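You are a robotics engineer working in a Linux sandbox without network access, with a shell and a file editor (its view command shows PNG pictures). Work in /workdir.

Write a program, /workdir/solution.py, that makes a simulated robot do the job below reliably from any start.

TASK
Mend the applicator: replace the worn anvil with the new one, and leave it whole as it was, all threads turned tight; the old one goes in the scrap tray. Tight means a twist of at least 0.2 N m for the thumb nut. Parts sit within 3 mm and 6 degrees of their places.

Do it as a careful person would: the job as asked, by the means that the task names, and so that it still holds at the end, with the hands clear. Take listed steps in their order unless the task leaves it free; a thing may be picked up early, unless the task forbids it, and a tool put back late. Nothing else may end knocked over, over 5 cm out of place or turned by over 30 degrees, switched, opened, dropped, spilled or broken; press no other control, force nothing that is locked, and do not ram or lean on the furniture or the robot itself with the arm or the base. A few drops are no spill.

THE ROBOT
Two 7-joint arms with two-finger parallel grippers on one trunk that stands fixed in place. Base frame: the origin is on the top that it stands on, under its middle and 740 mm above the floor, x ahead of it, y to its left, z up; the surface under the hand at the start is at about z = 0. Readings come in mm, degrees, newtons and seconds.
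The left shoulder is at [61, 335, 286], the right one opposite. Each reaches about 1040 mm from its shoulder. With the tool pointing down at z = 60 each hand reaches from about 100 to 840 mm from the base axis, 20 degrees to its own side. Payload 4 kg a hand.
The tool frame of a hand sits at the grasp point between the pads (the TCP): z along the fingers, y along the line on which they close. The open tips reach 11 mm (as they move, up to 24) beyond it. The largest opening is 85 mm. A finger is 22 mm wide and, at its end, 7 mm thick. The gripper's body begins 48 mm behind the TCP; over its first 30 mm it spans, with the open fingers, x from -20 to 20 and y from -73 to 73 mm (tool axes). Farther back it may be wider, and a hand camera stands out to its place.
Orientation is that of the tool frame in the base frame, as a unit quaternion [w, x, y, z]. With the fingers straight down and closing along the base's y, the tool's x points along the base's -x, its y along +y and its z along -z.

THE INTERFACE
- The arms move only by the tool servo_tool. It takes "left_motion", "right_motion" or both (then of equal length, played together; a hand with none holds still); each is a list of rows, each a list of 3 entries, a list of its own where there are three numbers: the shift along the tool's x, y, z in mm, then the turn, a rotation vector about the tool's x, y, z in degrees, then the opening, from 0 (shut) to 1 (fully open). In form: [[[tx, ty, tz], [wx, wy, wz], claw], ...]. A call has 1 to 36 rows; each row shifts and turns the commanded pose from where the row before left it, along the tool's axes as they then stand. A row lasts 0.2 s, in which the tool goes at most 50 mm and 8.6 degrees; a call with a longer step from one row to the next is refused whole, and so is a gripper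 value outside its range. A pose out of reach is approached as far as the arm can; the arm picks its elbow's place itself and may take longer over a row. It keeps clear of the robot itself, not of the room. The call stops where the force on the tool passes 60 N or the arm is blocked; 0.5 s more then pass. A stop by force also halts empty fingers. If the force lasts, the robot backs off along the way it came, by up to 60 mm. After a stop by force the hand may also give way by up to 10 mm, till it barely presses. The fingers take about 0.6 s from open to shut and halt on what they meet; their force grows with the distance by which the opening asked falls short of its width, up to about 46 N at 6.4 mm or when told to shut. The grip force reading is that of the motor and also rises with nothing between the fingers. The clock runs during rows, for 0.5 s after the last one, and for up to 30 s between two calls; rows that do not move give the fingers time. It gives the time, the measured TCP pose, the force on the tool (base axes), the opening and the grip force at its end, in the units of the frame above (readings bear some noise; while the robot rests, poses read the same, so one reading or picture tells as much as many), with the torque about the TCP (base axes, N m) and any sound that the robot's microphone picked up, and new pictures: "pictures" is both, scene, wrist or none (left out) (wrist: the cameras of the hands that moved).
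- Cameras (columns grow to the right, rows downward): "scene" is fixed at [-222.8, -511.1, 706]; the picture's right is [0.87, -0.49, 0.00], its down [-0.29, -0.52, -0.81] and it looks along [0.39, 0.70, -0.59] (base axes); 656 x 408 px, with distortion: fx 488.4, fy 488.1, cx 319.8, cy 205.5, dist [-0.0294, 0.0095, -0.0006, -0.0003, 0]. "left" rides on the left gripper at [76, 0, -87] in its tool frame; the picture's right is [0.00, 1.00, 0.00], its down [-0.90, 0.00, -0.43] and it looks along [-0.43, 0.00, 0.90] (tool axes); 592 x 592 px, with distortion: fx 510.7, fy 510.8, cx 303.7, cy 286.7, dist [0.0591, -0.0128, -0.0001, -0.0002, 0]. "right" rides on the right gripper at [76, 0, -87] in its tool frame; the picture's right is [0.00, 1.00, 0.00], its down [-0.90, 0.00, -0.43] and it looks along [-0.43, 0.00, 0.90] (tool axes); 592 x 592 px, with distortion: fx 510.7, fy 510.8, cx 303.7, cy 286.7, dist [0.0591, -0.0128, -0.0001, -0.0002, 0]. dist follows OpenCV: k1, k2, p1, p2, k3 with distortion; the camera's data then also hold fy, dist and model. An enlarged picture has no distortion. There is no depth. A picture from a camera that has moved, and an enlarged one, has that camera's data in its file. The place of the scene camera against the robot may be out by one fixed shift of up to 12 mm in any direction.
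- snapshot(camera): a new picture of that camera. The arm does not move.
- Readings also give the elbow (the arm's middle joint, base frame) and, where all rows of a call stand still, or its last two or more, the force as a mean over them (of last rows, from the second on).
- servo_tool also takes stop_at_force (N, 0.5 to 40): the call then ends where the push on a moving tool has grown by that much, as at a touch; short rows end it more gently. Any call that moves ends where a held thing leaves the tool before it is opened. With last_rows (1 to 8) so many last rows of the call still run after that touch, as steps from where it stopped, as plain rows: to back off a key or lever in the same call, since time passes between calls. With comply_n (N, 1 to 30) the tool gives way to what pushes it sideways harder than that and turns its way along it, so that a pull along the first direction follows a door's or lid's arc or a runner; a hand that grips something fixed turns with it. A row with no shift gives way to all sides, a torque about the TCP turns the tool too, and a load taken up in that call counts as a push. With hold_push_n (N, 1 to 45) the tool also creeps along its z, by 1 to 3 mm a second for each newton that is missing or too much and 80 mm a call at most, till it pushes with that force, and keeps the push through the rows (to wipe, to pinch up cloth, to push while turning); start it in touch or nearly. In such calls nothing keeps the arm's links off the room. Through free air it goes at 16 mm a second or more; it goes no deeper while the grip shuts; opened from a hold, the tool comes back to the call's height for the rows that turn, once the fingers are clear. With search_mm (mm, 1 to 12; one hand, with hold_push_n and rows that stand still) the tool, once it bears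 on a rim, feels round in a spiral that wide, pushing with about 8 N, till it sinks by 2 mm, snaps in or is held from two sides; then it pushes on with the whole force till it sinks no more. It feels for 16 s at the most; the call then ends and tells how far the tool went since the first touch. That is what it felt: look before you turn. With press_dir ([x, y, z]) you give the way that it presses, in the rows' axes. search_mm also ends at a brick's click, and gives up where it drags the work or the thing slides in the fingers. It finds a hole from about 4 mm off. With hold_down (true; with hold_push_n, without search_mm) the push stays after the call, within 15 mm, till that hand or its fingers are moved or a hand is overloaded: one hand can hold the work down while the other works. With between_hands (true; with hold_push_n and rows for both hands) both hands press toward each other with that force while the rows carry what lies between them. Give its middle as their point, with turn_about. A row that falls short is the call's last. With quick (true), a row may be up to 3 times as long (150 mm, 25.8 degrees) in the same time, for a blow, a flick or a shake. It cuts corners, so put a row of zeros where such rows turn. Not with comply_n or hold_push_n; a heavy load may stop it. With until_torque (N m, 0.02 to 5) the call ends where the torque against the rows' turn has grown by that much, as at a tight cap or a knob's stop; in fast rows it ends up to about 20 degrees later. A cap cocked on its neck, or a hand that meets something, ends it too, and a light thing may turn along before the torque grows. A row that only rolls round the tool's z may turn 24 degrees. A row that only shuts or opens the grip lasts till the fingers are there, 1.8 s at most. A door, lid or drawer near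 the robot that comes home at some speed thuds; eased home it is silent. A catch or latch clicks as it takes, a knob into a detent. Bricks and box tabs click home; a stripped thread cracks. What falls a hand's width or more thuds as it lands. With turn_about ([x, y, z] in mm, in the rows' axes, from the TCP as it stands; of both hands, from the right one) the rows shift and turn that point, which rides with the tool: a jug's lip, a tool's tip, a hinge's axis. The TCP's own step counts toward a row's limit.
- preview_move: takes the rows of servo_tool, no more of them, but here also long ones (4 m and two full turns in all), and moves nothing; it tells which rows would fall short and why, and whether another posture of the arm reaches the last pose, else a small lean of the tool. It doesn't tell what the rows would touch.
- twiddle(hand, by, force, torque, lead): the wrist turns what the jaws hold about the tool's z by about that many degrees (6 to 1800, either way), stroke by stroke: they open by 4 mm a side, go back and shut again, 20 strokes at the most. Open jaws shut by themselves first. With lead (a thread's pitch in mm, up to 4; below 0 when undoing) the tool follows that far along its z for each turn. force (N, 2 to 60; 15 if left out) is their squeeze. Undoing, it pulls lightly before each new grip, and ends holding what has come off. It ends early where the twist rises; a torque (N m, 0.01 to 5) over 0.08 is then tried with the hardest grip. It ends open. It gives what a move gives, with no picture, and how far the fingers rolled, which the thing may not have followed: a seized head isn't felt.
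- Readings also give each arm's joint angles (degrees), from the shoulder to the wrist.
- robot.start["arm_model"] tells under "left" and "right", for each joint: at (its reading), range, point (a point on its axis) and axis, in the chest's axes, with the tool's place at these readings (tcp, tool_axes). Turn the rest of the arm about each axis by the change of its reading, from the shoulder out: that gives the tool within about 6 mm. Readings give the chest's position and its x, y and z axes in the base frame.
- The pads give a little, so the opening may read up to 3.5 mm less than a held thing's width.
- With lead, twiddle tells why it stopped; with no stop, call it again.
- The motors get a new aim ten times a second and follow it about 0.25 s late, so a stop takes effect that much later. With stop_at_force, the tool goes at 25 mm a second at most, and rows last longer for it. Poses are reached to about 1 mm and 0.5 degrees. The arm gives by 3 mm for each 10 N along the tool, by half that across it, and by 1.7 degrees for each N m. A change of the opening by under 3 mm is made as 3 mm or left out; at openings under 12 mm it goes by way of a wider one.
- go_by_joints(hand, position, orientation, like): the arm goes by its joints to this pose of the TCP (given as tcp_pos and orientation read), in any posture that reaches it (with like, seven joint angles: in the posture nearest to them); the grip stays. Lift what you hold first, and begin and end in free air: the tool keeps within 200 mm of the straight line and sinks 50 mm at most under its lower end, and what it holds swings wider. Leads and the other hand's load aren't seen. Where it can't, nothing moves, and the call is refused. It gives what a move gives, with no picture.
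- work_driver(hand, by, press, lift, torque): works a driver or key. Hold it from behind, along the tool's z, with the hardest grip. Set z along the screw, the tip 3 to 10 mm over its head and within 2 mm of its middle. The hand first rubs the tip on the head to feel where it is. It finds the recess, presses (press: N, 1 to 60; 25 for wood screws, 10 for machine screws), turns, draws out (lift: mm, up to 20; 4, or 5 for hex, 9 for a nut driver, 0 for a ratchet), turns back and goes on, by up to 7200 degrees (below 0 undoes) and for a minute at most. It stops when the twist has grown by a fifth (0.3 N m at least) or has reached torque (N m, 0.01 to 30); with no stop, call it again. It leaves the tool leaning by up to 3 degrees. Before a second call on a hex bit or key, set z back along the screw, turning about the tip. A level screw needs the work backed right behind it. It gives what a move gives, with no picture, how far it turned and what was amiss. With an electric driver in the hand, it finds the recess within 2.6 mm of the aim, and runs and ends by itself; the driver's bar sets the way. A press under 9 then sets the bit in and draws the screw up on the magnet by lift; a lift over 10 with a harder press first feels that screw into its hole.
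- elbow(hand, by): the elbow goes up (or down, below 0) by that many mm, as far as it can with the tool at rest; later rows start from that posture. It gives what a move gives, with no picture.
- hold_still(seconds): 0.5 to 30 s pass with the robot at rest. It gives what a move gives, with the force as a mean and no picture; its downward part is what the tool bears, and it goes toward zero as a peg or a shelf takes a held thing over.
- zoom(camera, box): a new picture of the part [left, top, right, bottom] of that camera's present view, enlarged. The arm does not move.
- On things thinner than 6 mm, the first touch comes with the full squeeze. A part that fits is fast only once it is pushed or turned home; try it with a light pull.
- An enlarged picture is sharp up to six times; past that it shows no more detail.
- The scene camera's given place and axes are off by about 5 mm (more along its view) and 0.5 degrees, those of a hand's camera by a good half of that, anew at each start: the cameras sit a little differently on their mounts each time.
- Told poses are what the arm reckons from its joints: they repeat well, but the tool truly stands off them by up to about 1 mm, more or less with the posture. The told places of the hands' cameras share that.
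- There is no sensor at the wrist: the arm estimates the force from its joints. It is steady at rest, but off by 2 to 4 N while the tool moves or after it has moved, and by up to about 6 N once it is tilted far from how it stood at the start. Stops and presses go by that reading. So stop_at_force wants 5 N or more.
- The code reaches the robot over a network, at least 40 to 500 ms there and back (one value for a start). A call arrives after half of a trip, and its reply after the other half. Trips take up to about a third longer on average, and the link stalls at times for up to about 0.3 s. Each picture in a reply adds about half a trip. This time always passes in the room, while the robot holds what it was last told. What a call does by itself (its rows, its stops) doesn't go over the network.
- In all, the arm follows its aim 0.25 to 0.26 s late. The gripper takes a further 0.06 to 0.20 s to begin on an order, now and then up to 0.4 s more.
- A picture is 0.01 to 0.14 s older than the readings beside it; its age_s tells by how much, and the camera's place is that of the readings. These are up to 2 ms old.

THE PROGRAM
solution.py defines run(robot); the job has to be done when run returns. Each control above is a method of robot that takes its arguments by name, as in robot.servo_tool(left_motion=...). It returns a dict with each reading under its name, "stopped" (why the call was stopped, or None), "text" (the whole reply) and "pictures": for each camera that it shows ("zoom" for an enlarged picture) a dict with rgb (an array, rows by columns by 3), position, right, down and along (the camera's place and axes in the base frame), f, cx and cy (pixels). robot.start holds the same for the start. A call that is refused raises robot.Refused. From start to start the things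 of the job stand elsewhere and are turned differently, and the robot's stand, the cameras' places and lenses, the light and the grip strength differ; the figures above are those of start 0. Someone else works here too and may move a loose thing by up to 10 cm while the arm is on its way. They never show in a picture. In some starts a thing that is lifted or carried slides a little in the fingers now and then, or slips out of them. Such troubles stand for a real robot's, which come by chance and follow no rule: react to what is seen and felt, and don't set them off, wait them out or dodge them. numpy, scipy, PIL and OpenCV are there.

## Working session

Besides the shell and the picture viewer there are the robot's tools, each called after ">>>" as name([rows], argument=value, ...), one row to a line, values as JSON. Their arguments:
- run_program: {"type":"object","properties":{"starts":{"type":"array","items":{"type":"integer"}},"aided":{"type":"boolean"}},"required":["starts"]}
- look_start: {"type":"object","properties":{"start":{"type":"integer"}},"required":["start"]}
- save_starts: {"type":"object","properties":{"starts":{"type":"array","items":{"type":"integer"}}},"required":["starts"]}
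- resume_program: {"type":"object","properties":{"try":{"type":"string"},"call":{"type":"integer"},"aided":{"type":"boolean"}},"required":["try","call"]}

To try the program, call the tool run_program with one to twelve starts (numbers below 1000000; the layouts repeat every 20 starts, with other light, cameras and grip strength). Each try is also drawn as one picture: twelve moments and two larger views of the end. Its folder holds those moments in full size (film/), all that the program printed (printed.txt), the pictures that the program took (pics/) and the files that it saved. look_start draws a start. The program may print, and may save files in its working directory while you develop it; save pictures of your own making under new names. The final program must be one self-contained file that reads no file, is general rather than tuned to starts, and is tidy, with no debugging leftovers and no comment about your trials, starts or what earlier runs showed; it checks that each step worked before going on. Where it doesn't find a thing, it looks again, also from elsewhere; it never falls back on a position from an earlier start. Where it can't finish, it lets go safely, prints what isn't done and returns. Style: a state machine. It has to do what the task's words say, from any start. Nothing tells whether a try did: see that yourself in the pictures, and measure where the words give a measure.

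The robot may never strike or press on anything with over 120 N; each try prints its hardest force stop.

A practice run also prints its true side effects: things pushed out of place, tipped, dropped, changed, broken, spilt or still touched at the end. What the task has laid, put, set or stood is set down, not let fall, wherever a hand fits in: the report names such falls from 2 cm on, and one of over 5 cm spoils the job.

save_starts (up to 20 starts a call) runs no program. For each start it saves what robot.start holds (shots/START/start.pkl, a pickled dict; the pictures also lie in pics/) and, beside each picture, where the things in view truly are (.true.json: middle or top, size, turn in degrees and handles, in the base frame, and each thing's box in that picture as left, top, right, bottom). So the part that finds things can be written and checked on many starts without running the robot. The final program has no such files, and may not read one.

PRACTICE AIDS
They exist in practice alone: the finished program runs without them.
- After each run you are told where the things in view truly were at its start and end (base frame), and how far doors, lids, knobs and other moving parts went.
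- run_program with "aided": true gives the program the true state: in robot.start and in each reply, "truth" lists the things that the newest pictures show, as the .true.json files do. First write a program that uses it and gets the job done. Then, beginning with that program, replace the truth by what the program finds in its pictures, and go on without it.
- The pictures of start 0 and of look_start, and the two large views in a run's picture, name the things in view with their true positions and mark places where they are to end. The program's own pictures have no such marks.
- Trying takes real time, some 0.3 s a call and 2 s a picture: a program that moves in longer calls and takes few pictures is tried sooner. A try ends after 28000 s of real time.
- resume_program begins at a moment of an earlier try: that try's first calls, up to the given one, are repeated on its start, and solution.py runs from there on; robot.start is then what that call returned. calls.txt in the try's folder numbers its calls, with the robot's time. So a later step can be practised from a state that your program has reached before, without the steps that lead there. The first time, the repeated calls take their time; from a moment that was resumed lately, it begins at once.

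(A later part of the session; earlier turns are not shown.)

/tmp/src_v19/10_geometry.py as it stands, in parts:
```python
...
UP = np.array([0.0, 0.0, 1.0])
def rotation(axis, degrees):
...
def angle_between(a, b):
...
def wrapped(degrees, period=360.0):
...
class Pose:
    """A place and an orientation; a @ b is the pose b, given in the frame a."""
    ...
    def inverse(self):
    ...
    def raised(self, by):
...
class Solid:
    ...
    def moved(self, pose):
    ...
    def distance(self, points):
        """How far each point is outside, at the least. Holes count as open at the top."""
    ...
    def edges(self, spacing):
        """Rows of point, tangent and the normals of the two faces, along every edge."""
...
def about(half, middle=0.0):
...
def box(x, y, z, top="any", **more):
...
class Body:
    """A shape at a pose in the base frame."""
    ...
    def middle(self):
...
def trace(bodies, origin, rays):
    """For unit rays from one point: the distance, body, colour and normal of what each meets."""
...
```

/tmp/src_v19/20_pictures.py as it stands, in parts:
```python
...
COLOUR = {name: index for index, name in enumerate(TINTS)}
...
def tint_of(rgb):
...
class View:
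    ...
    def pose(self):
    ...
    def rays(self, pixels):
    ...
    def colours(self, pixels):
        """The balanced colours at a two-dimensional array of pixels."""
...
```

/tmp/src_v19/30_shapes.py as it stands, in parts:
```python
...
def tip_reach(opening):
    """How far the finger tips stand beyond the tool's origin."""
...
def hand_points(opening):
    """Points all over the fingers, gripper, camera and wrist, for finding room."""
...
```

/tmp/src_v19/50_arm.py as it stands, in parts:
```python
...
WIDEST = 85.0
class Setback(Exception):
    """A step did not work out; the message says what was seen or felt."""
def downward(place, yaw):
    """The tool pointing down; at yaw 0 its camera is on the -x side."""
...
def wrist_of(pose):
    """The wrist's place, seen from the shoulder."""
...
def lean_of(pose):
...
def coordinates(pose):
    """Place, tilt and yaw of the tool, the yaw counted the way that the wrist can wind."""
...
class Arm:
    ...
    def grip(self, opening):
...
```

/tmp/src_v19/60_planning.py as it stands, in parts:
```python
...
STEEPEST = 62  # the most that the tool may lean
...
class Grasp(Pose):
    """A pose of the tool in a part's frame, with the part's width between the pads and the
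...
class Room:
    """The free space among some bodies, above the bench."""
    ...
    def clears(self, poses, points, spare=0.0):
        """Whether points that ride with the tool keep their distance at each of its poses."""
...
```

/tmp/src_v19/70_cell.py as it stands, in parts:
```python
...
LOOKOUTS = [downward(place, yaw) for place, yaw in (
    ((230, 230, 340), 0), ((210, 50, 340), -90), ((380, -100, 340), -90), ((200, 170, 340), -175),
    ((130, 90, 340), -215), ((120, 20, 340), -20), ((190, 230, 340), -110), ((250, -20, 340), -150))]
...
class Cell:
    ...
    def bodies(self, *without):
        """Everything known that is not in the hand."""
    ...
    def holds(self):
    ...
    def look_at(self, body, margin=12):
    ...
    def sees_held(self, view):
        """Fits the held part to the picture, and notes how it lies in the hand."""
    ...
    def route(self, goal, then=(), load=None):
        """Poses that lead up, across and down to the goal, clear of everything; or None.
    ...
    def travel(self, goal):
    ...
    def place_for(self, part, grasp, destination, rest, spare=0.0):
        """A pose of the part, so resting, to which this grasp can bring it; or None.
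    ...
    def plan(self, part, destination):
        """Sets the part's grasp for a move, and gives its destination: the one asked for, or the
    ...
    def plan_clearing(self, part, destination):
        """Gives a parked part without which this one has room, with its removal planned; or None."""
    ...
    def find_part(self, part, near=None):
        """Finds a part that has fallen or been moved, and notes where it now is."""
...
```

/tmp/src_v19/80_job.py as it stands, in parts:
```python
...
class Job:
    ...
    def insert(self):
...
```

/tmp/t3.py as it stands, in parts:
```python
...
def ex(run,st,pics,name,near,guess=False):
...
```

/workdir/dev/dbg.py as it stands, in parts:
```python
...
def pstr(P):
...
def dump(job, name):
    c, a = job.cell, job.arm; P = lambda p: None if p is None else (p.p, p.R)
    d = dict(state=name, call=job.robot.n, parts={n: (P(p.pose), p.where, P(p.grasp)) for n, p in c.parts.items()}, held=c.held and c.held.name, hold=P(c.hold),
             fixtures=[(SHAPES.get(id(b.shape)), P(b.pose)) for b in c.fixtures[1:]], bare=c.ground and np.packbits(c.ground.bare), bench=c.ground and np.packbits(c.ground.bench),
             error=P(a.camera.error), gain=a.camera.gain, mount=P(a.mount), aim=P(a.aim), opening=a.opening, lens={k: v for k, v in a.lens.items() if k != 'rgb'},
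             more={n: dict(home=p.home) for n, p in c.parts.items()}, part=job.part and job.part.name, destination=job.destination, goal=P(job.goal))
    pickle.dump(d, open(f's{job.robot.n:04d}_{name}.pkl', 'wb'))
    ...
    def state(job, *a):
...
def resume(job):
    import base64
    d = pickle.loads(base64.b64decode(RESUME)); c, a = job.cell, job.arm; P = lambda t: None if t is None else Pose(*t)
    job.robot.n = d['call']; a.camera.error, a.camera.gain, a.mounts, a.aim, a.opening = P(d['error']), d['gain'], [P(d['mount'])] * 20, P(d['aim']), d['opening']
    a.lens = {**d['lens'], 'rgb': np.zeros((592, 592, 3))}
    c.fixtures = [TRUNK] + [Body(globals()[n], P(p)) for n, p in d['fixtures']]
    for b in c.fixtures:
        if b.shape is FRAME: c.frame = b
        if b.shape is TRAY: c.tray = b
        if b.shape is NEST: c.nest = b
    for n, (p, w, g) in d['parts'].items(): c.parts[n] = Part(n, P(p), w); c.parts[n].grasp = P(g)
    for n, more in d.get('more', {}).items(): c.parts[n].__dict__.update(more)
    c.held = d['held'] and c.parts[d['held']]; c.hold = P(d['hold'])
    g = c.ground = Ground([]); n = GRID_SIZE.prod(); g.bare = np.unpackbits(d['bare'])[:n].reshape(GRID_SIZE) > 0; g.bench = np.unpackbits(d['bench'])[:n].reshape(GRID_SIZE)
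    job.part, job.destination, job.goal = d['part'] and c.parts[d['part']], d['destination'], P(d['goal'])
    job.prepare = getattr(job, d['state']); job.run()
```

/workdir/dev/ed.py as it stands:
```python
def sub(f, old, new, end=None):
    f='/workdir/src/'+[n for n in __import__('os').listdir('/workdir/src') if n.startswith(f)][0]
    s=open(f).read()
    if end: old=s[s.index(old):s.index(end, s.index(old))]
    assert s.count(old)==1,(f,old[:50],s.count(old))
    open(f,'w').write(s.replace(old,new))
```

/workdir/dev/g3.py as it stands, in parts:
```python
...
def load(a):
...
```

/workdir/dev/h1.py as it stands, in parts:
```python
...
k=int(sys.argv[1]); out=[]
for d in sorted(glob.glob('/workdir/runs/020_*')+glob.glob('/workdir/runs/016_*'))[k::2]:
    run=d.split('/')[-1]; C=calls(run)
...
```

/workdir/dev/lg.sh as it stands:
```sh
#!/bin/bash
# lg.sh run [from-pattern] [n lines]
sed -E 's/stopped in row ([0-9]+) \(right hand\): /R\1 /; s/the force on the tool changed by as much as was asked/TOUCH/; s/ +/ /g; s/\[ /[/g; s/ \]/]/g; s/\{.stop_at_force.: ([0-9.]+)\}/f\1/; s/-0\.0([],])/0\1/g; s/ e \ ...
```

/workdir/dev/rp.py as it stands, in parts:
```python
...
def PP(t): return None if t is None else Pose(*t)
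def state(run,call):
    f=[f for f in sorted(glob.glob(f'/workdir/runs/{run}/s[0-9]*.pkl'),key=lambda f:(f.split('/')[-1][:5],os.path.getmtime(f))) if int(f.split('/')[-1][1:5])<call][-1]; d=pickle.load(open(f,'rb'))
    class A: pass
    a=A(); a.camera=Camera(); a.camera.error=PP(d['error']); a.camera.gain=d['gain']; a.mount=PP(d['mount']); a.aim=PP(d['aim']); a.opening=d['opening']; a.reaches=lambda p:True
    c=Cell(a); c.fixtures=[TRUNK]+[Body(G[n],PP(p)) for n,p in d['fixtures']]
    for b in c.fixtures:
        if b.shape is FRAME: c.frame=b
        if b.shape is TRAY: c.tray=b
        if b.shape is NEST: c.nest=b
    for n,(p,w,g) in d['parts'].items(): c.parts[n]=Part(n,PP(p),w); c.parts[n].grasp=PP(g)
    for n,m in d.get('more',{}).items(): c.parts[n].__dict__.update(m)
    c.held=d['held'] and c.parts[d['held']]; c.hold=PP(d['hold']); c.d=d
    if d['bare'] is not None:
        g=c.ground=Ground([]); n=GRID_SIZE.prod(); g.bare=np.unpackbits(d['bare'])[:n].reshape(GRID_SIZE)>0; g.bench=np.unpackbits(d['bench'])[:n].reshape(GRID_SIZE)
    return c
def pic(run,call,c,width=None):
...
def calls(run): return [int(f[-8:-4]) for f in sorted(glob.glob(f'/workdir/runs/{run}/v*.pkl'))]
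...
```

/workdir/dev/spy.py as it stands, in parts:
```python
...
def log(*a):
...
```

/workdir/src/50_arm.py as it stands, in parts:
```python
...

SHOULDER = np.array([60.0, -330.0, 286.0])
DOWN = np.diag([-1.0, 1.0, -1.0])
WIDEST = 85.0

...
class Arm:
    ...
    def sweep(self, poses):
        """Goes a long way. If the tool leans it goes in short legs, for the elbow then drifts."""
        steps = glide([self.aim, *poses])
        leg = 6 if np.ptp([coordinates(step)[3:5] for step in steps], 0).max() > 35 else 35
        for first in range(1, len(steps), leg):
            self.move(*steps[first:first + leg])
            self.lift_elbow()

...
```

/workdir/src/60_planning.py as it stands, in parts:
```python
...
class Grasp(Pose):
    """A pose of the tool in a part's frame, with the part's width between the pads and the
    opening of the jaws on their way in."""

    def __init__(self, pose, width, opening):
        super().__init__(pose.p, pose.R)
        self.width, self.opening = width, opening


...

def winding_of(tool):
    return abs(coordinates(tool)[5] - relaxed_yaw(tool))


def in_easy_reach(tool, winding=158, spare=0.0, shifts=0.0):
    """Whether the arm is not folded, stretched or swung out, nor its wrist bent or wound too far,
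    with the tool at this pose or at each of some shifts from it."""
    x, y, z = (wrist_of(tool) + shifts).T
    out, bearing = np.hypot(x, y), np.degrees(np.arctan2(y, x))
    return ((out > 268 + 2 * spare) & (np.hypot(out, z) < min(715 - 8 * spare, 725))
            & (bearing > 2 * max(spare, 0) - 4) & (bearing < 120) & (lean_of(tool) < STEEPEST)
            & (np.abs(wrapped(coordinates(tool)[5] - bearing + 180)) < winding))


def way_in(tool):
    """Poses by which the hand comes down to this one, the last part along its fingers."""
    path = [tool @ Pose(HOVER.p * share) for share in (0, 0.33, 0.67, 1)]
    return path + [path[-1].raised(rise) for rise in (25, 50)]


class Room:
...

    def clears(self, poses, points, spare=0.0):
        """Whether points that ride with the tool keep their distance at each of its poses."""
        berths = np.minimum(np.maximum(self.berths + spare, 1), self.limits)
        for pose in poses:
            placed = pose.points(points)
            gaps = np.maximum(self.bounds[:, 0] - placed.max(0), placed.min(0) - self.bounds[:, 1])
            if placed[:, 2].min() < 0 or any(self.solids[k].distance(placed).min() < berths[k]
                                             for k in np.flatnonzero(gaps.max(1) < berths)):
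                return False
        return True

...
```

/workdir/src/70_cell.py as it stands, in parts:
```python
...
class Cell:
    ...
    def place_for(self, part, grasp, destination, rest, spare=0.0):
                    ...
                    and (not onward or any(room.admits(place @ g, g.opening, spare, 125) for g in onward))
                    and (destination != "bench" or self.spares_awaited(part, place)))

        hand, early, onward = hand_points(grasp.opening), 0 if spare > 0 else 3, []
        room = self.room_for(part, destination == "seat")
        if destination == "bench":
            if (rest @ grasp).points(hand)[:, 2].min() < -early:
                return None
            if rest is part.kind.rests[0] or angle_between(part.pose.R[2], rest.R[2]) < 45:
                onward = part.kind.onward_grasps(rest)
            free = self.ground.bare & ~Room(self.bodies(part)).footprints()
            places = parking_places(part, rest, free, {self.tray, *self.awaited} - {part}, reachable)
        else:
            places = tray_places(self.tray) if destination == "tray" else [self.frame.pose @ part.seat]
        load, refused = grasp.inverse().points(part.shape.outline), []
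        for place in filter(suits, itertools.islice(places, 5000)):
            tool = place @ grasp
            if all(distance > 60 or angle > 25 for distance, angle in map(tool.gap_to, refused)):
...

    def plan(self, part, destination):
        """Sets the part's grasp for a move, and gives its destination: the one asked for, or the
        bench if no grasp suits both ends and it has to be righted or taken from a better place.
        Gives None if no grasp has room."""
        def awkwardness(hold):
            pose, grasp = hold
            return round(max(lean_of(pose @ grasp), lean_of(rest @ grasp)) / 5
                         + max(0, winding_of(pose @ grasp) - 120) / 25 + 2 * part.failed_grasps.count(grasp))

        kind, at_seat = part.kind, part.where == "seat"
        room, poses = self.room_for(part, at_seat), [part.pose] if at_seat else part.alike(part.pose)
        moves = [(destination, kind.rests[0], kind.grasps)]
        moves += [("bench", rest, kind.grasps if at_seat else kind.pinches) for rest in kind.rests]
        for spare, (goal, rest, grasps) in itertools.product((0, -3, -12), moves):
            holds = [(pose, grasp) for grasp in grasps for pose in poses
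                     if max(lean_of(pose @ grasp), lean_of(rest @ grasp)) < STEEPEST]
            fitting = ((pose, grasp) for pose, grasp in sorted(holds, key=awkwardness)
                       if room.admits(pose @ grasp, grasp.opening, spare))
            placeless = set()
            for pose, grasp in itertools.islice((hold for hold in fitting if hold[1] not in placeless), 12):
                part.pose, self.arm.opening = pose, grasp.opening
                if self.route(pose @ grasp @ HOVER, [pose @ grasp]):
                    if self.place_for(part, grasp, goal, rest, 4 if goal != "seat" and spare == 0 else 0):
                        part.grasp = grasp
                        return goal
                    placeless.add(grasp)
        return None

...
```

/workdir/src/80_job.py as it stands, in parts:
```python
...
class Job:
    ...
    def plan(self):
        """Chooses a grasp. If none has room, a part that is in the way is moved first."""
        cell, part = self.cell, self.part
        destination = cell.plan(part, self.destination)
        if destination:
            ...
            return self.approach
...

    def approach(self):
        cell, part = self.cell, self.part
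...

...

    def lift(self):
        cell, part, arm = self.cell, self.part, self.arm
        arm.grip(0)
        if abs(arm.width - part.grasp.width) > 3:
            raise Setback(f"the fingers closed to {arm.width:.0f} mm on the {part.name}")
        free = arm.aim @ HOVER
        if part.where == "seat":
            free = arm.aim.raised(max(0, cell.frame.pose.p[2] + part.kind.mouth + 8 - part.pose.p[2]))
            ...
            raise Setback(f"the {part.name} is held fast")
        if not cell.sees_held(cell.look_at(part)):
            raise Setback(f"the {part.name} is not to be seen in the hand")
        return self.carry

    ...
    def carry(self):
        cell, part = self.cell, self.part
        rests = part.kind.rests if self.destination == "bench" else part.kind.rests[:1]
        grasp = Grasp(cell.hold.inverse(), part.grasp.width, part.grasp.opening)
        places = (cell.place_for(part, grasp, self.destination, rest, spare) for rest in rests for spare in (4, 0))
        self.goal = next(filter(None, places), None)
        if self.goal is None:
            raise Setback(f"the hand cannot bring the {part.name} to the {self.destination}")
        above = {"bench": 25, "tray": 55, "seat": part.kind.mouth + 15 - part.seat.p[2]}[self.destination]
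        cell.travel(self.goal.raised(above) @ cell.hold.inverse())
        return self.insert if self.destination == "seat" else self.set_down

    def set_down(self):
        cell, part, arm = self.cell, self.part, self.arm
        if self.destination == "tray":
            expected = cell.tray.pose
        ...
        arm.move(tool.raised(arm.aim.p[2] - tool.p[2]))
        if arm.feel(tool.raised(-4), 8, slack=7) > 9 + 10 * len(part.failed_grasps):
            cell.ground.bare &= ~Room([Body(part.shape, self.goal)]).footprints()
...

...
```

```bash
cd /workdir/dev; cat > /tmp/e1.py <<'E'
from ed import sub
sub('50','''SHOULDER = np.array([60.0, -330.0, 286.0])
''','''SHOULDER = np.array([60.0, -330.0, 286.0])
UPPER_ARM, FOREARM = 421.0, 314.0
''')
sub('50','''        """Goes a long way. If the tool leans it goes in short legs, for the elbow then drifts."""''','''        """Goes a long way in legs, for the elbow drifts; the more so if the tool leans."""''')
sub('50','> 35 else 35','> 35 else 12')
sub('60','''    opening of the jaws on their way in."""

    def __init__(self, pose, width, opening):
        super().__init__(pose.p, pose.R)
        self.width, self.opening = width, opening
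''','''    opening of the jaws on their way in. In a `rough` one the part may lie otherwise than thought:
    it is good only for bringing the part out into the open."""

    def __init__(self, pose, width, opening, rough=False):
        super().__init__(pose.p, pose.R)
        self.width, self.opening, self.rough = width, opening, rough
''')
sub('60','''

def winding_of(tool):''','''
    def as_it_is(self):
        """Its present orientation, as a rest."""
        return Pose(-np.min(self.shape.corners @ self.pose.R[2]) * UP, self.pose.R)

    def rough_grasps(self):
        """Grasps about its middle from all sides, the narrowest first."""
        points = np.vstack([self.shape.edges[:, :3], self.shape.outline])
        itself, grasps = Room([Body(self.shape, Pose())]), []
        for aside, depth, roll, lean, yaw in itertools.product(
                (0, -7, 7), (8, 2), (0, -18, 18), (0, -18, 18, -36, 36), range(0, 360, 15)):
            turn = Pose(R=rotation("y", lean) @ rotation("x", roll))
            tips = self.pose.inverse() @ downward(self.middle, yaw) @ turn @ Pose((aside, 0, depth))
            x, y, z = tips.inverse().points(points).T
            between = y[(np.abs(x) < 13) & (z < 0)]
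            if len(between) > 10 and np.ptp(between) < WIDEST - 8:
                width = round(np.ptp(between))
                tool = tips @ Pose((0, between.min() + width / 2, -tip_reach(width)))
                if itself.clears([tool], hand_points(width + 8), spare=-np.inf, floor=-np.inf):
                    grasps.append(Grasp(tool, width, width + 8, rough=True))
        grasps.sort(key=lambda grasp: grasp.width)
        return [grasp for grasp in grasps if grasp.width < grasps[0].width + 25]


def winding_of(tool):''')
sub('60','''    out, bearing = np.hypot(x, y), np.degrees(np.arctan2(y, x))
''','''
''',end='''

def way_in''')
sub('60','''    x, y, z = (wrist_of(tool) + shifts).T

''','''    x, y, z = (wrist_of(tool) + shifts).T
    out, reach, bearing = np.hypot(x, y), np.hypot(np.hypot(x, y), z), np.degrees(np.arctan2(y, x))
    bow = (FOREARM ** 2 + reach ** 2 - UPPER_ARM ** 2) / (2 * FOREARM * reach)
    forearm = np.arctan2(z, out) - np.arccos(np.clip(bow, -1, 1))
    along, lean = tool.R[:, 2], lean_of(tool)
    bent_in = (along[0] * x + along[1] * y) / out * np.sin(forearm) - along[2] * np.cos(forearm)
    bent_aside = np.abs(along[1] * x - along[0] * y) / out
    return ((out > 268 + 2 * spare) & (reach < min(715 - 8 * spare, 725)) & (lean < STEEPEST)
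            & (bearing > 2 * max(spare, 0) - 4 + lean / 4) & (bearing < 120) & (bent_in > 0.3 * bent_aside)
            & (np.abs(wrapped(coordinates(tool)[5] - bearing + 180)) < winding))
''')
sub('60','def clears(self, poses, points, spare=0.0):','def clears(self, poses, points, spare=0.0, floor=0.0):')
sub('60','placed[:, 2].min() < 0 or any(','placed[:, 2].min() < floor or any(')
sub('70','''            if rest is part.kind.rests[0] or angle_between(part.pose.R[2], rest.R[2]) < 45:
''','''            if not grasp.rough and (rest is part.kind.rests[0] or angle_between(part.pose.R[2], rest.R[2]) < 45):
''')
sub('70','def plan(self, part, destination):','def plan(self, part, destination, rough=False):')
sub('70','''for rest in kind.rests]
''','''for rest in kind.rests]
        if rough:
            poses, moves = [part.pose], [("bench", part.as_it_is(), part.rough_grasps())]
''')
sub('80','''        """Chooses a grasp. If none has room''','''        """Chooses a grasp. If none has room, a part that is in the way is moved first, or else this
        one is brought out into the open."""
        cell, part = self.cell, self.part
        destination = cell.plan(part, self.destination)
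        if destination is None:
            self.part = cell.plan_clearing(part, self.destination) or part
            if self.part is part and not (part.where == "bench" and cell.plan(part, "bench", rough=True)):
                raise Setback(f"no grasp of the {part.name} has room")
        self.destination = destination or "bench"
        return self.approach

''',end='''    def approach''')
sub('80','''    def lift(self):
        cell, part, arm = self.cell, self.part, self.arm
        arm.grip(0)
''','''    def make_do(self):
        """Takes whatever hold the jaws have on the part as a rough grasp."""
        part, width = self.part, self.arm.width
        if width > 4:
            part.grasp = Grasp(part.grasp, width, round(min(width + 10, WIDEST)), rough=True)

    def lift(self):
        cell, part, arm = self.cell, self.part, self.arm
        arm.grip(0)
        if part.grasp.rough:
            self.make_do()
''')
sub('80','''        if not cell.sees_held(cell.look_at(part)):
            raise Setback(f"the {part.name} is not to be seen in the hand")''','''        if not cell.sees_held(cell.look_at(part)) and not (part.grasp.rough and cell.holds()):
            raise Setback(f"the {part.name} is not to be seen in the hand")''')
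sub('80','''        rests = part.kind.rests if self.destination == "bench" else part.kind.rests[:1]
''','''        rests = part.kind.rests if self.destination == "bench" else part.kind.rests[:1]
        grasp = Grasp(cell.hold.inverse(), part.grasp.width, part.grasp.opening, part.grasp.rough)
        above = {"bench": 25, "tray": 55, "seat": part.kind.mouth + 15 - part.seat.p[2]}[self.destination]
        if grasp.rough:
            rest, above = part.as_it_is(), above + part.shape.radius
            rests = [rest.raised(max(0, -(rest @ grasp).points(hand_points(grasp.opening))[:, 2].min()))]
        places = (cell.place_for(part, grasp, self.destination, rest, spare) for rest in rests for spare in (4, 0))
        self.goal = next(filter(None, places), None)
        if self.goal is None:
            if self.destination == "bench":
                self.make_do()
            raise Setback(f"the hand cannot bring the {part.name} to the {self.destination}")
''',end='''        cell.travel(self.goal.raised(above)''')
sub('80','''> 9 + 10 * len(part.failed_grasps):''','''> 9 + 10 * len(part.failed_grasps) and not part.grasp.rough:''')
sub('80','''            arm.grip(0)
            part.pose = arm.aim @ cell.hold
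''','''            arm.grip(0)
            if not cell.holds():
                self.make_do()
            part.pose = arm.aim @ cell.hold
''')
E
PYTHONPATH=. python /tmp/e1.py; sed -i 's/P(p.grasp)) for n, p in c.parts.items()}/P(p.grasp)) for n, p in c.parts.items()}, jaws={n: (p.grasp.width, p.grasp.opening, p.grasp.rough) for n, p in c.parts.items() if p.grasp}, awaited=[p.name for p in c.awaited]/' dbg.py
python - <<'E'
s=open('dbg.py').read()
s=s.replace("c.parts[n].grasp = P(g)\n","c.parts[n].grasp = g and Grasp(P(g), *d.get('jaws', {}).get(n, (c.parts[n].kind.grasps[0].width, c.parts[n].kind.grasps[0].opening)))\n    c.awaited = {c.parts[n] for n in d.get('awaited', []) if n in c.parts}\n")
open('dbg.py','w').write(s)
s=open('rp.py').read()
s=s.replace("c.parts[n].grasp=PP(g)\n","c.parts[n].grasp=g and Grasp(PP(g), *d.get('jaws', {}).get(n, (c.parts[n].kind.grasps[0].width, c.parts[n].kind.grasps[0].opening)))\n    c.awaited={c.parts[n] for n in d.get('awaited', []) if n in c.parts}\n")
open('rp.py','w').write(s)
E
cat > g4.py <<'E'
"""rough grasps for stuck states: python g4.py run[:call] ..."""
import sys,time; sys.path.insert(0,'/workdir/dev')
from rp import *
for a in sys.argv[1:]:
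    run,_,call=a.partition(':'); c=state(run,int(call or 9999)); part=c.parts[c.d['part']]; c.held=None; c.arm.aim=LOOKOUTS[1]; t0=time.time()
    n=len(part.rough_grasps()); t1=time.time(); r=c.plan(part,'bench',rough=True)
    print(run,part.name,pstr(part.pose),n,r,r and (np.round(coordinates(part.pose@part.grasp)),part.grasp.width),'%.0fs %.0fs'%(t1-t0,time.time()-t1))
E
export OMP_NUM_THREADS=1; python g4.py 023_start80 023_start87 023_start97 023_start99 023_start86 023_start88 023_start83
```

```text
023_start80 far nut [189.65 183.62  71.34] yaw -20.39 tilt [-19.96 -53.71] 2159 bench (array([ 181.,  164.,   92.,   17.,    5., -165.]), 29) 2s 4s
023_start87 guide [122.54  29.97  26.76] yaw -146.05 tilt [-25.75   2.72] 582 bench (array([ 130.,   27.,   43.,   -9.,   16., -240.]), 34) 1s 1s
023_start97 near nut [125.27   8.4   12.9 ] yaw 13.21 tilt [-13.1   55.78] 2159 bench (array([ 127.,   15.,   34.,   13.,   13., -135.]), 29) 2s 3s
023_start99 far nut [ 251.45 -192.23   13.07] yaw 21.40 tilt [-20.91  53.34] 2160 bench (array([ 253., -182.,   28.,    5.,   17., -195.]), 29) 2s 3s
023_start86 ram [319.98  71.19  86.42] yaw 171.23 tilt [-33.95   5.51] 149 bench (array([309.,  74.,  59.,  -0.,  -0.,  -0.]), 32) 1s 1s
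023_start88 ram [201.91 -18.    54.56] yaw 84.56 tilt [ -4.97 -56.34] 463 bench (array([194., -68.,  61., -12., -22., -72.]), 51) 1s 1s
023_start83 ram [130.88 -55.69  47.53] yaw 90.67 tilt [  1.32 -56.52] 438 bench (array([ 133., -104.,   55.,    0.,   18.,  -90.]), 42) 1s 2s
```

```bash
cd /workdir; export OMP_NUM_THREADS=1; W=150 dev/lg.sh 023_start90 "DROP new anvil" 400 | awk '/DROP new anvil/{n++} {print}' | grep -v "servo\|preview" | tail -n +1 | grep -n "DROP\|SETBACK" | head; grep -n "== search new anvil" runs/023_start90/log.txt | head -3;  grep -n "== search ram" runs/023_start93/log.txt | head -3
```

```text
1:!! DROP new anvil at row 18 of 21
2:!! SETBACK carry dropped on purpose
123:!! SETBACK search the new anvil is not to be found
205:!! SETBACK search the new anvil is not to be found
281:!! SETBACK search the new anvil is not to be found
568:== search new anvil -> seat (call 347, real 1613)
714:== search new anvil -> seat (call 425, real 2143)
826:== search new anvil -> seat (call 494, real 2506)
111:== search ram -> bench (call 74, real 247)
116:== search ram -> bench (call 74, real 253)
121:== search ram -> bench (call 74, real 262)
```

```bash
cd /workdir; export OMP_NUM_THREADS=1; sed -n '560,640p' runs/023_start90/log.txt | sed -E 's/ +/ /g; s/ F \[.*//' | cut -c1-150; echo; sed -n '95,122p' runs/023_start93/log.txt | sed -E 's/ +/ /g' | cut -c1-220
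```

```text
!! DROP new anvil at row 18 of 21
!! SETBACK carry dropped on purpose
== recover new anvil -> seat (call 344, real 1604)
 TRUE [11.0, 93.0, 67.0] 49.0 0 mine [10.3 91.7 67.5]
 #345 t611 elbow0 {'by': 300} [116.9 150. 99.7 -0.1 0.1 0.3]
 TEXT right hand out of reach, approached as far as the arm can: row 1
 #346 t612 servo1 [117. 149.9 99.6 -0.1 0.1 0.3]
 #347 t614 servo9 {'stop_at_force': 15} [117.4 150. 145.4 -0. 0.1 0.3]
== search new anvil -> seat (call 347, real 1613)
 TRUE [11.0, 93.0, 67.0] 49.0 0 mine [118.4 149.3 76.7]
 #349 t616 servo7 [ 68.6 147.2 225. 0.1 -0.2 3.2]
 #350 t618 servo1 [ 68.6 147.2 224.7 0.1 -0.2 3.2]
 #351 zoom [157, 138, 439, 420]
 #353 t624 servo26 [ 143.9 191.9 226.1 -0.2 -0.3 -122. ]
 #354 zoom [157, 138, 439, 420]
 #356 t627 servo12 [ 166.6 148.1 225.9 0.1 0.2 -182.1]
 #357 zoom [157, 138, 439, 420]
 fit NEW_ANVIL sup 0.12 moved [0.75, 1.43, -5.46] [-0.99, 4.38, 1.08] -> [117.5 150.3 22.8] yaw 1.16 tilt [4.4 1. ]
 fit NEW_ANVIL sup 0.15 moved [-2.03, 1.54, -6.32] [0.61, -0.93, 0.02] -> [116.7 151. 28.9] yaw 0.12 tilt [-0.9 -0.6]
 fit NEW_ANVIL sup 0.17 moved [5.96, -1.31, 0.31] [-0.0, -0.0, -1.45] -> [175.2 124.6 54.5] yaw -157.45 tilt [-21.5 51.9]
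 fit NEW_ANVIL sup 0.11 moved [6.04, -2.89, -0.18] [0.0, 0.0, 0.27] -> [158.5 156.5 54. ] yaw 24.27 tilt [ 23.1 -51.2]
 fit NEW_ANVIL sup 0.20 moved [5.03, -1.64, -0.13] [0.0, 0.0, 6.67] -> [181.6 131.8 54. ] yaw -101.33 tilt [-55.1 11. ]
 fit NEW_ANVIL sup 0.17 moved [2.82, 3.01, -0.2] [0.0, 0.0, 9.59] -> [163.1 135.1 54. ] yaw 177.59 tilt [ 2.4 56.1]
 fit NEW_ANVIL sup 0.16 moved [-0.37, 4.81, 0.08] [-0.0, 0.0, -4.76] -> [151.2 151.8 54.2] yaw 55.24 tilt [ 46.1 -32. ]
 fit NEW_ANVIL sup 0.18 moved [5.15, -0.91, -0.29] [3.74, 5.32, -5.57] -> [173.2 124.3 51.9] yaw -161.40 tilt [-18.5 53.9]
 fit NEW_ANVIL sup 0.31 moved [4.25, -1.29, 0.07] [1.66, -8.53, 20.44] -> [150.1 153.7 52.9] yaw 44.72 tilt [ 40.7 -39.5]
 fit NEW_ANVIL sup 0.39 moved [-1.25, -1.48, 2.96] [-0.28, -6.89, 10.91] -> [170.7 148.8 103.4] yaw -0.91 tilt [-14.9 0.8]
 agree 0.00
 fit NEW_ANVIL sup 0.27 moved [-1.98, 0.19, 3.33] [1.97, -11.88, 1.13] -> [170.4 151.6 103.3] yaw -0.62 tilt [-23.2 -22.9]
 fit NEW_ANVIL sup 0.41 moved [-2.22, -0.54, -3.26] [2.46, -0.62, 0.63] -> [170.4 151. 96.7] yaw -0.75 tilt [-10. -16.4]
 agree 0.00
 fit NEW_ANVIL sup 0.25 moved [-3.5, 0.74, 0.13] [1.51, -13.0, 6.22] -> [169. 149.7 100.6] yaw 6.83 tilt [-30.2 -2.7]
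 fit NEW_ANVIL sup 0.37 moved [-1.43, 0.47, -0.6] [-4.78, 2.4, -2.7] -> [172. 148.1 101.9] yaw 178.12 tilt [-12.2 14.7]
 agree 0.00
 fit NEW_ANVIL sup 0.28 moved [-3.39, -0.17, 0.53] [-2.85, -17.82, -1.23] -> [167.1 147.3 101.4] yaw -179.88 tilt [-18.1 22.1]
 fit NEW_ANVIL sup 0.21 moved [-1.32, 2.63, -0.1] [3.14, -4.12, 1.07] -> [173.4 153.7 93.5] yaw 37.13 tilt [-29.3 -22.1]
 fit NEW_ANVIL sup 0.22 moved [-0.84, 1.03, 0.38] [3.05, -5.43, -3.24] -> [171. 148.2 95.6] yaw -40.10 tilt [-14.9 -4.9]
 #359 t654 servo5 [ 166.8 147.7 205.6 -0.2 -0.2 -181.9]
 #360 zoom [0, 0, 591, 591]
 #362 t658 servo8 [ 199.1 169.8 339.5 0. -0.3 -174.8]
 #363 zoom [0, 0, 591, 591]
 #365 t664 servo15 [209.2 50.7 339.2 0.2 0.1 -90.2]
 #366 zoom [0, 0, 591, 591]
 #368 t669 servo16 [ 74.7 144.1 225.5 -0.3 -0. 2.3]
 #369 zoom [157, 138, 439, 420]
 #371 t675 servo26 [ 148.9 188.1 225.8 0.1 0.1 -122.8]
 #372 zoom [157, 138, 439, 420]
 #374 t679 servo12 [ 171.8 144.5 225.7 -0.1 0.1 -182.3]
 #375 zoom [157, 138, 439, 420]
 fit NEW_ANVIL sup 0.17 moved [-4.84, 6.72, 0.37] [-0.0, -0.0, 2.53] -> [171.4 169.4 112.7] yaw 14.53 tilt [ 14.1 -54.4]
 fit NEW_ANVIL sup 0.20 moved [-3.13, 4.98, -0.03] [-0.0, 0.0, -0.65] -> [162.9 166.7 112.3] yaw 47.35 tilt [ 41.3 -38. ]
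 fit NEW_ANVIL sup 0.13 moved [1.81, -1.08, -0.03] [-0.0, -0.0, -1.48] -> [166.5 123.1 54.1] yaw -169.48 tilt [-10.2 55.2]
 fit NEW_ANVIL sup 0.16 moved [-4.34, 6.55, 0.01] [0.01, 0.0, -0.81] -> [186. 167.9 112.4] yaw -24.81 tilt [-23.6 -51. ]
 fit NEW_ANVIL sup 0.23 moved [-3.13, 2.01, -0.33] [0.0, -0.02, 5.12] -> [157.3 155. 112. ] yaw 89.12 tilt [56.1 -0.9]
 fit NEW_ANVIL sup 0.19 moved [0.9, 0.82, -2.55] [-3.11, -1.7, -9.99] -> [181.6 164.4 108.6] yaw 2.04 tilt [ 2.2 -56.7]
 fit NEW_ANVIL sup 0.21 moved [-3.02, 0.23, 5.45] [-4.22, -4.22, -13.34] -> [166.3 165.3 115.6] yaw 34.67 tilt [ 32.5 -46.9]
 fit NEW_ANVIL sup 0.36 moved [-3.09, 0.43, -4.59] [-1.48, -12.47, 12.33] -> [166.4 150.6 93.7] yaw 0.32 tilt [-9.4 -0.3]
 agree 0.00
 fit NEW_ANVIL sup 0.32 moved [-4.03, -0.51, 4.76] [-4.45, -15.26, 5.61] -> [166.4 152.9 104. ] yaw 0.07 tilt [-18.6 -29.7]
 fit NEW_ANVIL sup 0.36 moved [-0.72, 0.37, -5.41] [5.02, 5.36, 3.07] -> [170.6 150.3 95. ] yaw 4.15 tilt [ 6.5 -13.4]
 agree 0.00
 fit NEW_ANVIL sup 0.32 moved [-4.59, 0.33, 1.99] [-4.64, -14.07, -0.18] -> [166.9 147.9 105.2] yaw -179.97 tilt [-21.7 20.3]
 fit NEW_ANVIL sup 0.22 moved [-1.0, 1.45, 0.37] [-2.83, -8.34, -4.58] -> [164.9 147.1 100.2] yaw -148.77 tilt [ 7.2 18.5]
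 fit NEW_ANVIL sup 0.39 moved [1.08, -2.24, -0.87] [-15.22, -3.18, -10.23] -> [173.2 149.1 105.1] yaw -179.25 tilt [-9.5 3.4]
 agree 0.00
 fit NEW_ANVIL sup 0.32 moved [-2.06, 0.95, 0.86] [-1.03, -8.01, 0.29] -> [171.7 148.8 97.7] yaw -0.57 tilt [-34.5 -1. ]
 fit NEW_ANVIL sup 0.22 moved [-1.92, 0.86, -1.46] [0.39, 0.37, -1.97] -> [171.7 148.6 92.9] yaw -39.80 tilt [-20.2 -7.7]
 #377 t707 servo16 [ 377.6 -100.8 340.8 0.2 -0.4 -90.4]
 #378 zoom [0, 0, 591, 591]
 #380 t711 servo11 [ 560.3 -288.1 184.4 -0.3 -0. -80.6]
 #381 zoom [157, 138, 439, 420]
 #383 t715 servo17 [ 615.9 -336.9 183. 0. -0. -181. ]
 #384 zoom [157, 138, 439, 420]
 #386 t720 servo17 [ 566.6 -338.5 189.6 -14.6 -1.5 -265.5]
 #387 t722 elbow0 {'by': 300} [ 566.6 -338.5 189.7 -14.6 -1.5 -265.5]
 TEXT right hand out of reach, approached as far as the arm can: row 1
 #388 zoom [157, 138, 439, 420]
 fit NEW_ANVIL sup 0.07 moved [5.52, 0.37, -0.12] [-0.0, -0.0, 6.33] -> [ 613.8 -282. 8.4] yaw 66.28 tilt [-23. -52.4]
 fit NEW_ANVIL sup 0.06 moved [1.08, 4.82, 0.1] [0.0, -0.0, 5.32] -> [ 629. -347.8 8.6] yaw 17.34 tilt [-54.6 -17. ]
 fit NEW_ANVIL sup 0.04 moved [-2.25, -3.18, -0.13] [0.0, 0.0, 0.82] -> [ 596.2 -378.4 8.4] yaw -131.18 tilt [37.7 43.1]
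 fit NEW_ANVIL sup 0.05 moved [-1.81, -1.22, -0.22] [0.0, 0.0, 7.77] -> [ 618.3 -350.1 13.8] yaw -76.23 tilt [-54.5 -13.4]

 #66 t112 servo13 {'stop_at_force': 15} [156.3 149.9 205.9 -0.2 -0.2 -90.5] F [-0.7 1.4 -4. ] Tz 0.04 w 18.0 43.3 j [82 30 5 86 -3 64 13] e [ 94 -125 652] 
 #67 zoom [58, 100, 493, 535]
 fit RAM sup 0.53 moved [0.08, -0.29, 0.66] [0.05, 0.67, -0.38] -> [167.6 150.2 107.1] yaw -0.09 tilt [-0.1 -0.4]
 fit RAM sup 0.55 moved [-0.63, -0.05, 2.27] [0.14, 1.01, -0.38] -> [167.7 149.8 105.5] yaw -0.09 tilt [-0. -0.8]
== carry ram -> bench (call 67, real 228)
 TRUE [147.0, 150.0, 153.0] 0.0 0 mine [146.5 149.9 153.1]
 #68 preview right hand would fall short: row 5, 6 (row 5: joint 6 at its end (1 is at the shoulder); short by 1.0 mm and 12.0 degrees; another posture of the arm reaches the last pose)
 #70 preview right hand would fall short: row 5, 6 (row 5: joint 6 at its end (1 is at the shoulder); short by 1.0 mm and 12.0 degrees; another posture of the arm reaches the last pose)
 #72 t118 servo19 [ 251.2 19.6 378.5 -19.4 0.1 -146.8] F [0.9 2.4 1. ] Tz -0.06 w 28.4 0.1 j [ 78 25 20 65 2 108 -26] e [ 102 -154 666] 
 TEXT heard: thud
 #73 t119 servo1 [ 250.6 19. 378.6 -19.4 0.1 -146.6] F [1. 1.9 1. ] Tz -0.07 w 0.0 32.3 j [ 78 25 20 65 2 108 -26] e [ 102 -155 666] 
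!! DROP ram at row 16 of 36
!! SETBACK carry dropped on purpose
== recover ram -> bench (call 73, real 245)
 TRUE [147.0, 150.0, 153.0] 0.0 0 mine [146.5 149.9 153.1]
 #74 t120 servo1 [ 250.6 19. 378.5 -19.4 0.1 -146.6] F [0.9 1.9 1. ] Tz -0.06 w 0.0 32.6 j [ 78 25 20 65 2 108 -26] e [ 102 -155 666] 
== search ram -> bench (call 74, real 247)
 TRUE [147.0, 150.0, 153.0] 0.0 0 mine [244.6 9.8 326.5]
!! SETBACK search the ram is not to be found
== recover ram -> bench (call 74, real 253)
 TRUE [147.0, 150.0, 153.0] 0.0 0 mine [244.6 9.8 326.5]
== search ram -> bench (call 74, real 253)
 TRUE [147.0, 150.0, 153.0] 0.0 0 mine [244.6 9.8 326.5]
!! SETBACK search the ram is not to be found
== recover ram -> bench (call 74, real 262)
 TRUE [147.0, 150.0, 153.0] 0.0 0 mine [244.6 9.8 326.5]
== search ram -> bench (call 74, real 262)
 TRUE [147.0, 150.0, 153.0] 0.0 0 mine [244.6 9.8 326.5]
```

```bash
cd /workdir/dev; export OMP_NUM_THREADS=1; cat > /tmp/t5.py <<'E'
import sys,time; sys.path.insert(0,'/workdir/dev')
from rp import *
c=state('023_start93',9999); print(c.d['state'],c.held,c.arm.opening,coordinates(c.arm.aim)); c.held=None
print([pstr(b.pose) for b in c.fixtures[1:2]])
pts=hand_points(round(c.arm.opening)); print([round(min(s.moved(b.pose).distance(c.arm.aim.points(pts)).min() for s in b.shape.solids)) for b in c.bodies()])
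for L in LOOKOUTS: print(bool(c.route(L)),end=' ')
for p in c.parts.values(): print(p.name,p.where,p.middle)
E
python /tmp/t5.py; python rp.py 023_start90 351r 354r 357r 363r
```

```text
search None 0 [ 250.     20.    378.67  -19.5     0.38 -146.78]
['[297.93  84.45  -0.  ] yaw -13.47 tilt [0. 0.]']
[204, 166, 253, 331, 310, 271, 293, 272, -5, 301, 280, 307]
False False False False False False False False near nut seat [117.29  95.84  69.62]
guide seat [117.51 149.85  54.94]
far nut seat [117.74 203.84  69.65]
ram bench [244.63   9.8  326.46]
keeper seat [117.51 149.85  45.94]
worn anvil seat [117.51 149.85  50.44]
new anvil bench [ 37.03 177.29  23.3 ]
```

View /workdir/pics/m.png

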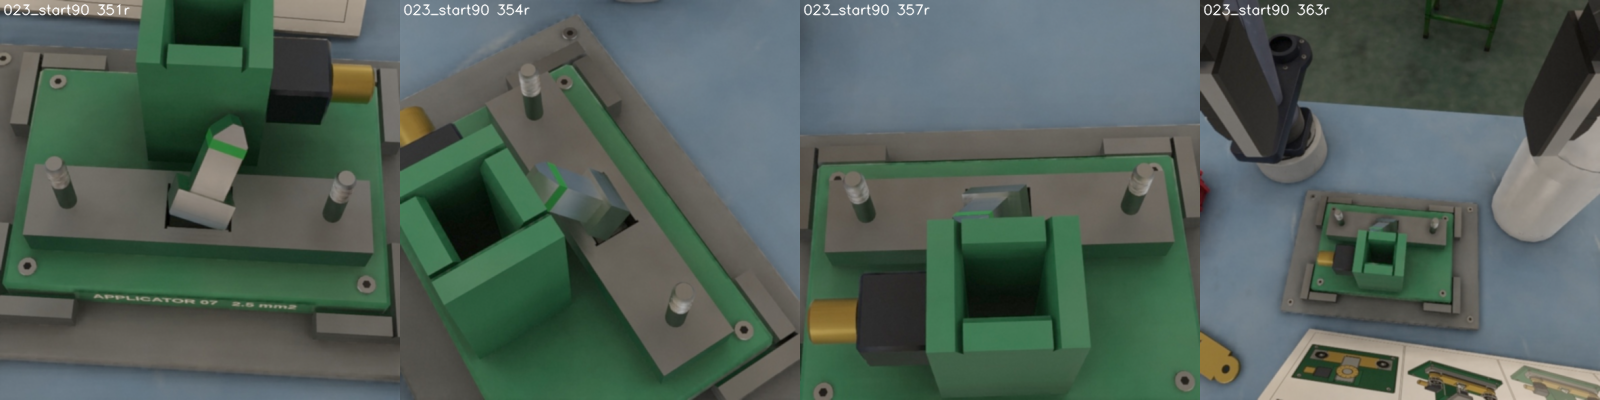

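```bash
cd /workdir/dev; export OMP_NUM_THREADS=1; cat > /tmp/t6.py <<'E'
import sys,re; sys.path.insert(0,'/workdir/dev')
from rp import *
for d in sorted(glob.glob('/workdir/runs/020_*')):
    run=d.split('/')[-1]; L=open(d+'/log.txt').read(); out=[]
    for m in re.finditer(r'== (take|carry|choose) new anvil -> seat \(call (\d+)',L):
        n=int(m[2]); c=state(run,n+1); k=[x for x in calls(run) if x<=n][-1]; v=pic(run,k,c); p=c.parts['new anvil']
        g=np.stack(np.meshgrid(*(np.arange(0,s,2) for s in v.size)),-1); sc=[p,c.frame]+[b for b in v.near_bodies if b.shape is not p.shape]
        _,w,col,_=trace(sc,v.pose.p,v.rays(g.reshape(-1,2))); t=tint_of(v.colours(g))
        for b in (0,1):
            mk=cv2.erode(np.uint8((w==b)&(col==COLOUR['green'])).reshape(g.shape[:2]),np.ones((3,3)))>0
            if mk.sum()>15 and (b==0 or m[1]=='choose'): q=np.percentile(t[mk],[50] if b==0 else [3,50],axis=0); out.append('BF'[b]+str(np.round(q,2).tolist()).replace(' ',''))
    print(run[-2:],*out[:4])
E
python /tmp/t6.py
```

```text
40 B[[-1.14,-0.75,-0.85]] B[[-1.15,-0.76,-1.2]] B[[-1.29,-0.85,-0.98]] F[[-0.88,-0.45,-1.77],[-0.69,-0.35,-0.92]]
42 B[[-1.27,-0.87,-0.47]] B[[-1.35,-0.89,-0.69]] B[[-1.28,-0.91,-0.76]] F[[-0.88,-0.47,-1.99],[-0.65,-0.36,-0.8]]
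43
45 B[[-1.23,-0.88,-0.72]] B[[-1.41,-0.94,-1.1]] B[[-1.36,-0.93,-0.78]] F[[-0.89,-0.46,-1.71],[-0.69,-0.37,-0.8]]
46 B[[-1.15,-0.7,-0.6]] B[[-1.28,-0.73,-0.86]] B[[-1.22,-0.8,-0.96]] F[[-0.96,-0.42,-1.95],[-0.72,-0.34,-0.85]]
47 B[[-1.2,-0.75,-0.6]] B[[-1.32,-0.76,-0.81]] B[[-1.26,-0.85,-0.58]] F[[-0.99,-0.45,-1.88],[-0.71,-0.36,-0.65]]
50 B[[-1.2,-0.7,-0.75]] B[[-1.23,-0.74,-1.12]] B[[-1.22,-0.88,-0.61]] F[[-1.04,-0.5,-2.0],[-0.71,-0.38,-0.76]]
53 B[[-1.27,-0.89,-0.33]] B[[-1.36,-0.93,-0.48]] B[[-1.32,-0.97,-0.5]] F[[-0.95,-0.51,-2.01],[-0.66,-0.39,-0.7]]
54 B[[-1.07,-0.74,-0.9]] B[[-1.15,-0.66,-1.22]] B[[-1.06,-0.77,-1.45]] F[[-0.99,-0.49,-2.18],[-0.72,-0.36,-0.56]]
56 B[[-1.16,-0.73,-0.6]] B[[-1.31,-0.77,-0.84]] B[[-1.19,-0.79,-0.9]] F[[-0.87,-0.39,-1.8],[-0.66,-0.32,-0.76]]
57 B[[-0.72,-0.38,-0.58]] F[[-0.97,-0.5,-2.29],[-0.7,-0.38,-0.67]]
59 B[[-1.28,-0.74,-0.86]] B[[-1.25,-0.7,-1.05]] B[[-1.2,-0.81,-0.94]] F[[-0.88,-0.44,-1.98],[-0.67,-0.35,-0.8]]
```

```bash
cd /workdir/dev; export OMP_NUM_THREADS=1; cat > /tmp/e2.py <<'E'
from ed import sub
sub('20','''    "green": [(-1.3, -0.5), (-0.8, -0.22), (-1.6, 0.1)],
''','''    "green": [(-1.7, -0.5), (-1.1, -0.22), (-1.6, 0.1)],
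    "paint": [(-1.0, -0.5), (-0.5, -0.22), (-2.0, 0.1)],
''')
sub('30','''(8, 24.1), "green"),''','''(8, 24.1), "paint"),''')
sub('30','''(24.1, 98.2), "green", holes=[box(about(12.7, 27.9), about(15.7), (40, 98.2))]),
''','''(24.1, 98.2), "paint",
        holes=[box(about(12.7, 27.9), about(15.7), (40, 98.2))]),
    box(about(12.7, 27.9), about(15.7), (40, 93), exact=False),
''')
sub('80','''        self.cell.find_part(part, np.minimum(part.middle, (np.inf, np.inf, 30)))
''','''        part.pose = part.pose.raised(min(0, 30 - part.middle[2]))
        self.cell.find_part(part, part.middle)
''')
E
PYTHONPATH=. python /tmp/e2.py; cat > /tmp/t7.py <<'E'
exec(open('/tmp/t3.py').read().split("if __name__")[0])
ex('023_start90',350,[351,354,357],'new anvil',(118,150,49.5),True)
ex('023_start90',350,[369,372,375],'new anvil',(124,148,49.5))
E
python /tmp/t7.py; python - <<'E'
import pickle
print([t for t in pickle.load(open('/workdir/runs/023_start90/v0351.pkl','rb'))['truth'] if 'new' in t['name']])
E
```

```text
      0.12 S [117.26 150.78  21.96] yaw 0.29 tilt [4.35 0.24]
      0.15 S [116.82 151.09  28.74] yaw 0.30 tilt [-1.08 -0.88]
      0.14 B [118.21 157.42  54.55] yaw 32.02 tilt [ 29.77 -47.6 ]
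      0.17 B [110.12 154.18  54.11] yaw 73.60 tilt [ 53.86 -15.85]
      0.12 B [141.96 128.29  54.46] yaw -149.00 tilt [-28.92  48.13]
      0.14 B [127.92 162.91  54.28] yaw 9.57 tilt [  9.33 -55.36]
      0.16 B [133.92 141.24  39.88] yaw 76.65 tilt [0.   0.01]
      0.16 F [119.7  157.4   56.47] yaw 33.09 tilt [ 31.01 -47.78]
      0.24 F [109.92 154.26  52.61] yaw 75.59 tilt [ 53.42 -13.53]
      0.57 F [114.93 150.63  39.29] yaw 7.97 tilt [ 36.34 -18.13]
      0.32 F [114.53 153.46  40.4 ] yaw 80.01 tilt [ 36.62 -22.34]
      0.19 F [127.28 159.63  67.09] yaw 27.30 tilt [ 19.28 -48.38]
      0.15 F [127.78 143.43  65.1 ] yaw 1.43 tilt [-16.16   0.07]
      0.16 F [135.66 140.35  65.89] yaw -153.82 tilt [-22.65  16.75]
      0.15 F [125.97 166.35  74.87] yaw 38.77 tilt [ 20.47 -50.22]
      0.17 F [120.92 161.73  66.98] yaw 8.23 tilt [ 24.37 -46.73]
      0.17 F [119.26 152.9   65.48] yaw 44.55 tilt [ 39.83 -35.19]
023_start90 new anvil True [114.93 150.63  39.29] yaw 7.97 tilt [ 36.34 -18.13] 21.8s
      0.14 B [123.78 157.61  54.29] yaw 34.24 tilt [ 31.59 -46.41]
      0.19 B [108.48 154.74  53.14] yaw 64.62 tilt [ 50.72 -24.07]
      0.11 B [142.2  128.34  54.42] yaw -148.58 tilt [-29.26  47.92]
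      0.12 B [129.9  168.43  54.16] yaw 2.47 tilt [  2.41 -56.09]
      0.16 B [129.32 141.47  39.35] yaw 164.17 tilt [-0.    0.01]
      0.18 F [125.04 158.44  58.47] yaw 31.55 tilt [ 27.15 -47.78]
      0.23 F [109.92 154.4   53.1 ] yaw 73.20 tilt [ 52.3  -16.03]
      0.57 F [115.01 150.67  39.44] yaw 7.83 tilt [ 36.4  -17.97]
      0.32 F [115.79 154.92  40.61] yaw 82.86 tilt [ 35.29 -23.64]
      0.18 F [126.6  161.84  66.27] yaw 23.83 tilt [ 18.55 -51.46]
      0.13 F [134.99 145.37  71.12] yaw -156.27 tilt [-14.85  20.66]
      0.18 F [122.02 161.65  67.79] yaw 20.31 tilt [ 29.15 -47.6 ]
      0.17 F [129.54 163.28  72.12] yaw 37.52 tilt [ 16.77 -48.97]
      0.16 F [128.4  143.42  65.08] yaw 3.33 tilt [-14.91  -1.25]
      0.17 F [126.03 159.13  35.41] yaw -22.30 tilt [ 17.1 -36.4]
023_start90 new anvil True [115.01 150.67  39.44] yaw 7.83 tilt [ 36.4  -17.97] 21.2s
[{'name': 'new anvil', 'centre': [128.0, 144.0, 55.0], 'size': [24.0, 16.0, 43.0], 'yaw': 82.0, 'tilt': 46, 'foot_top_z': [31.0, 79.0]}]
```

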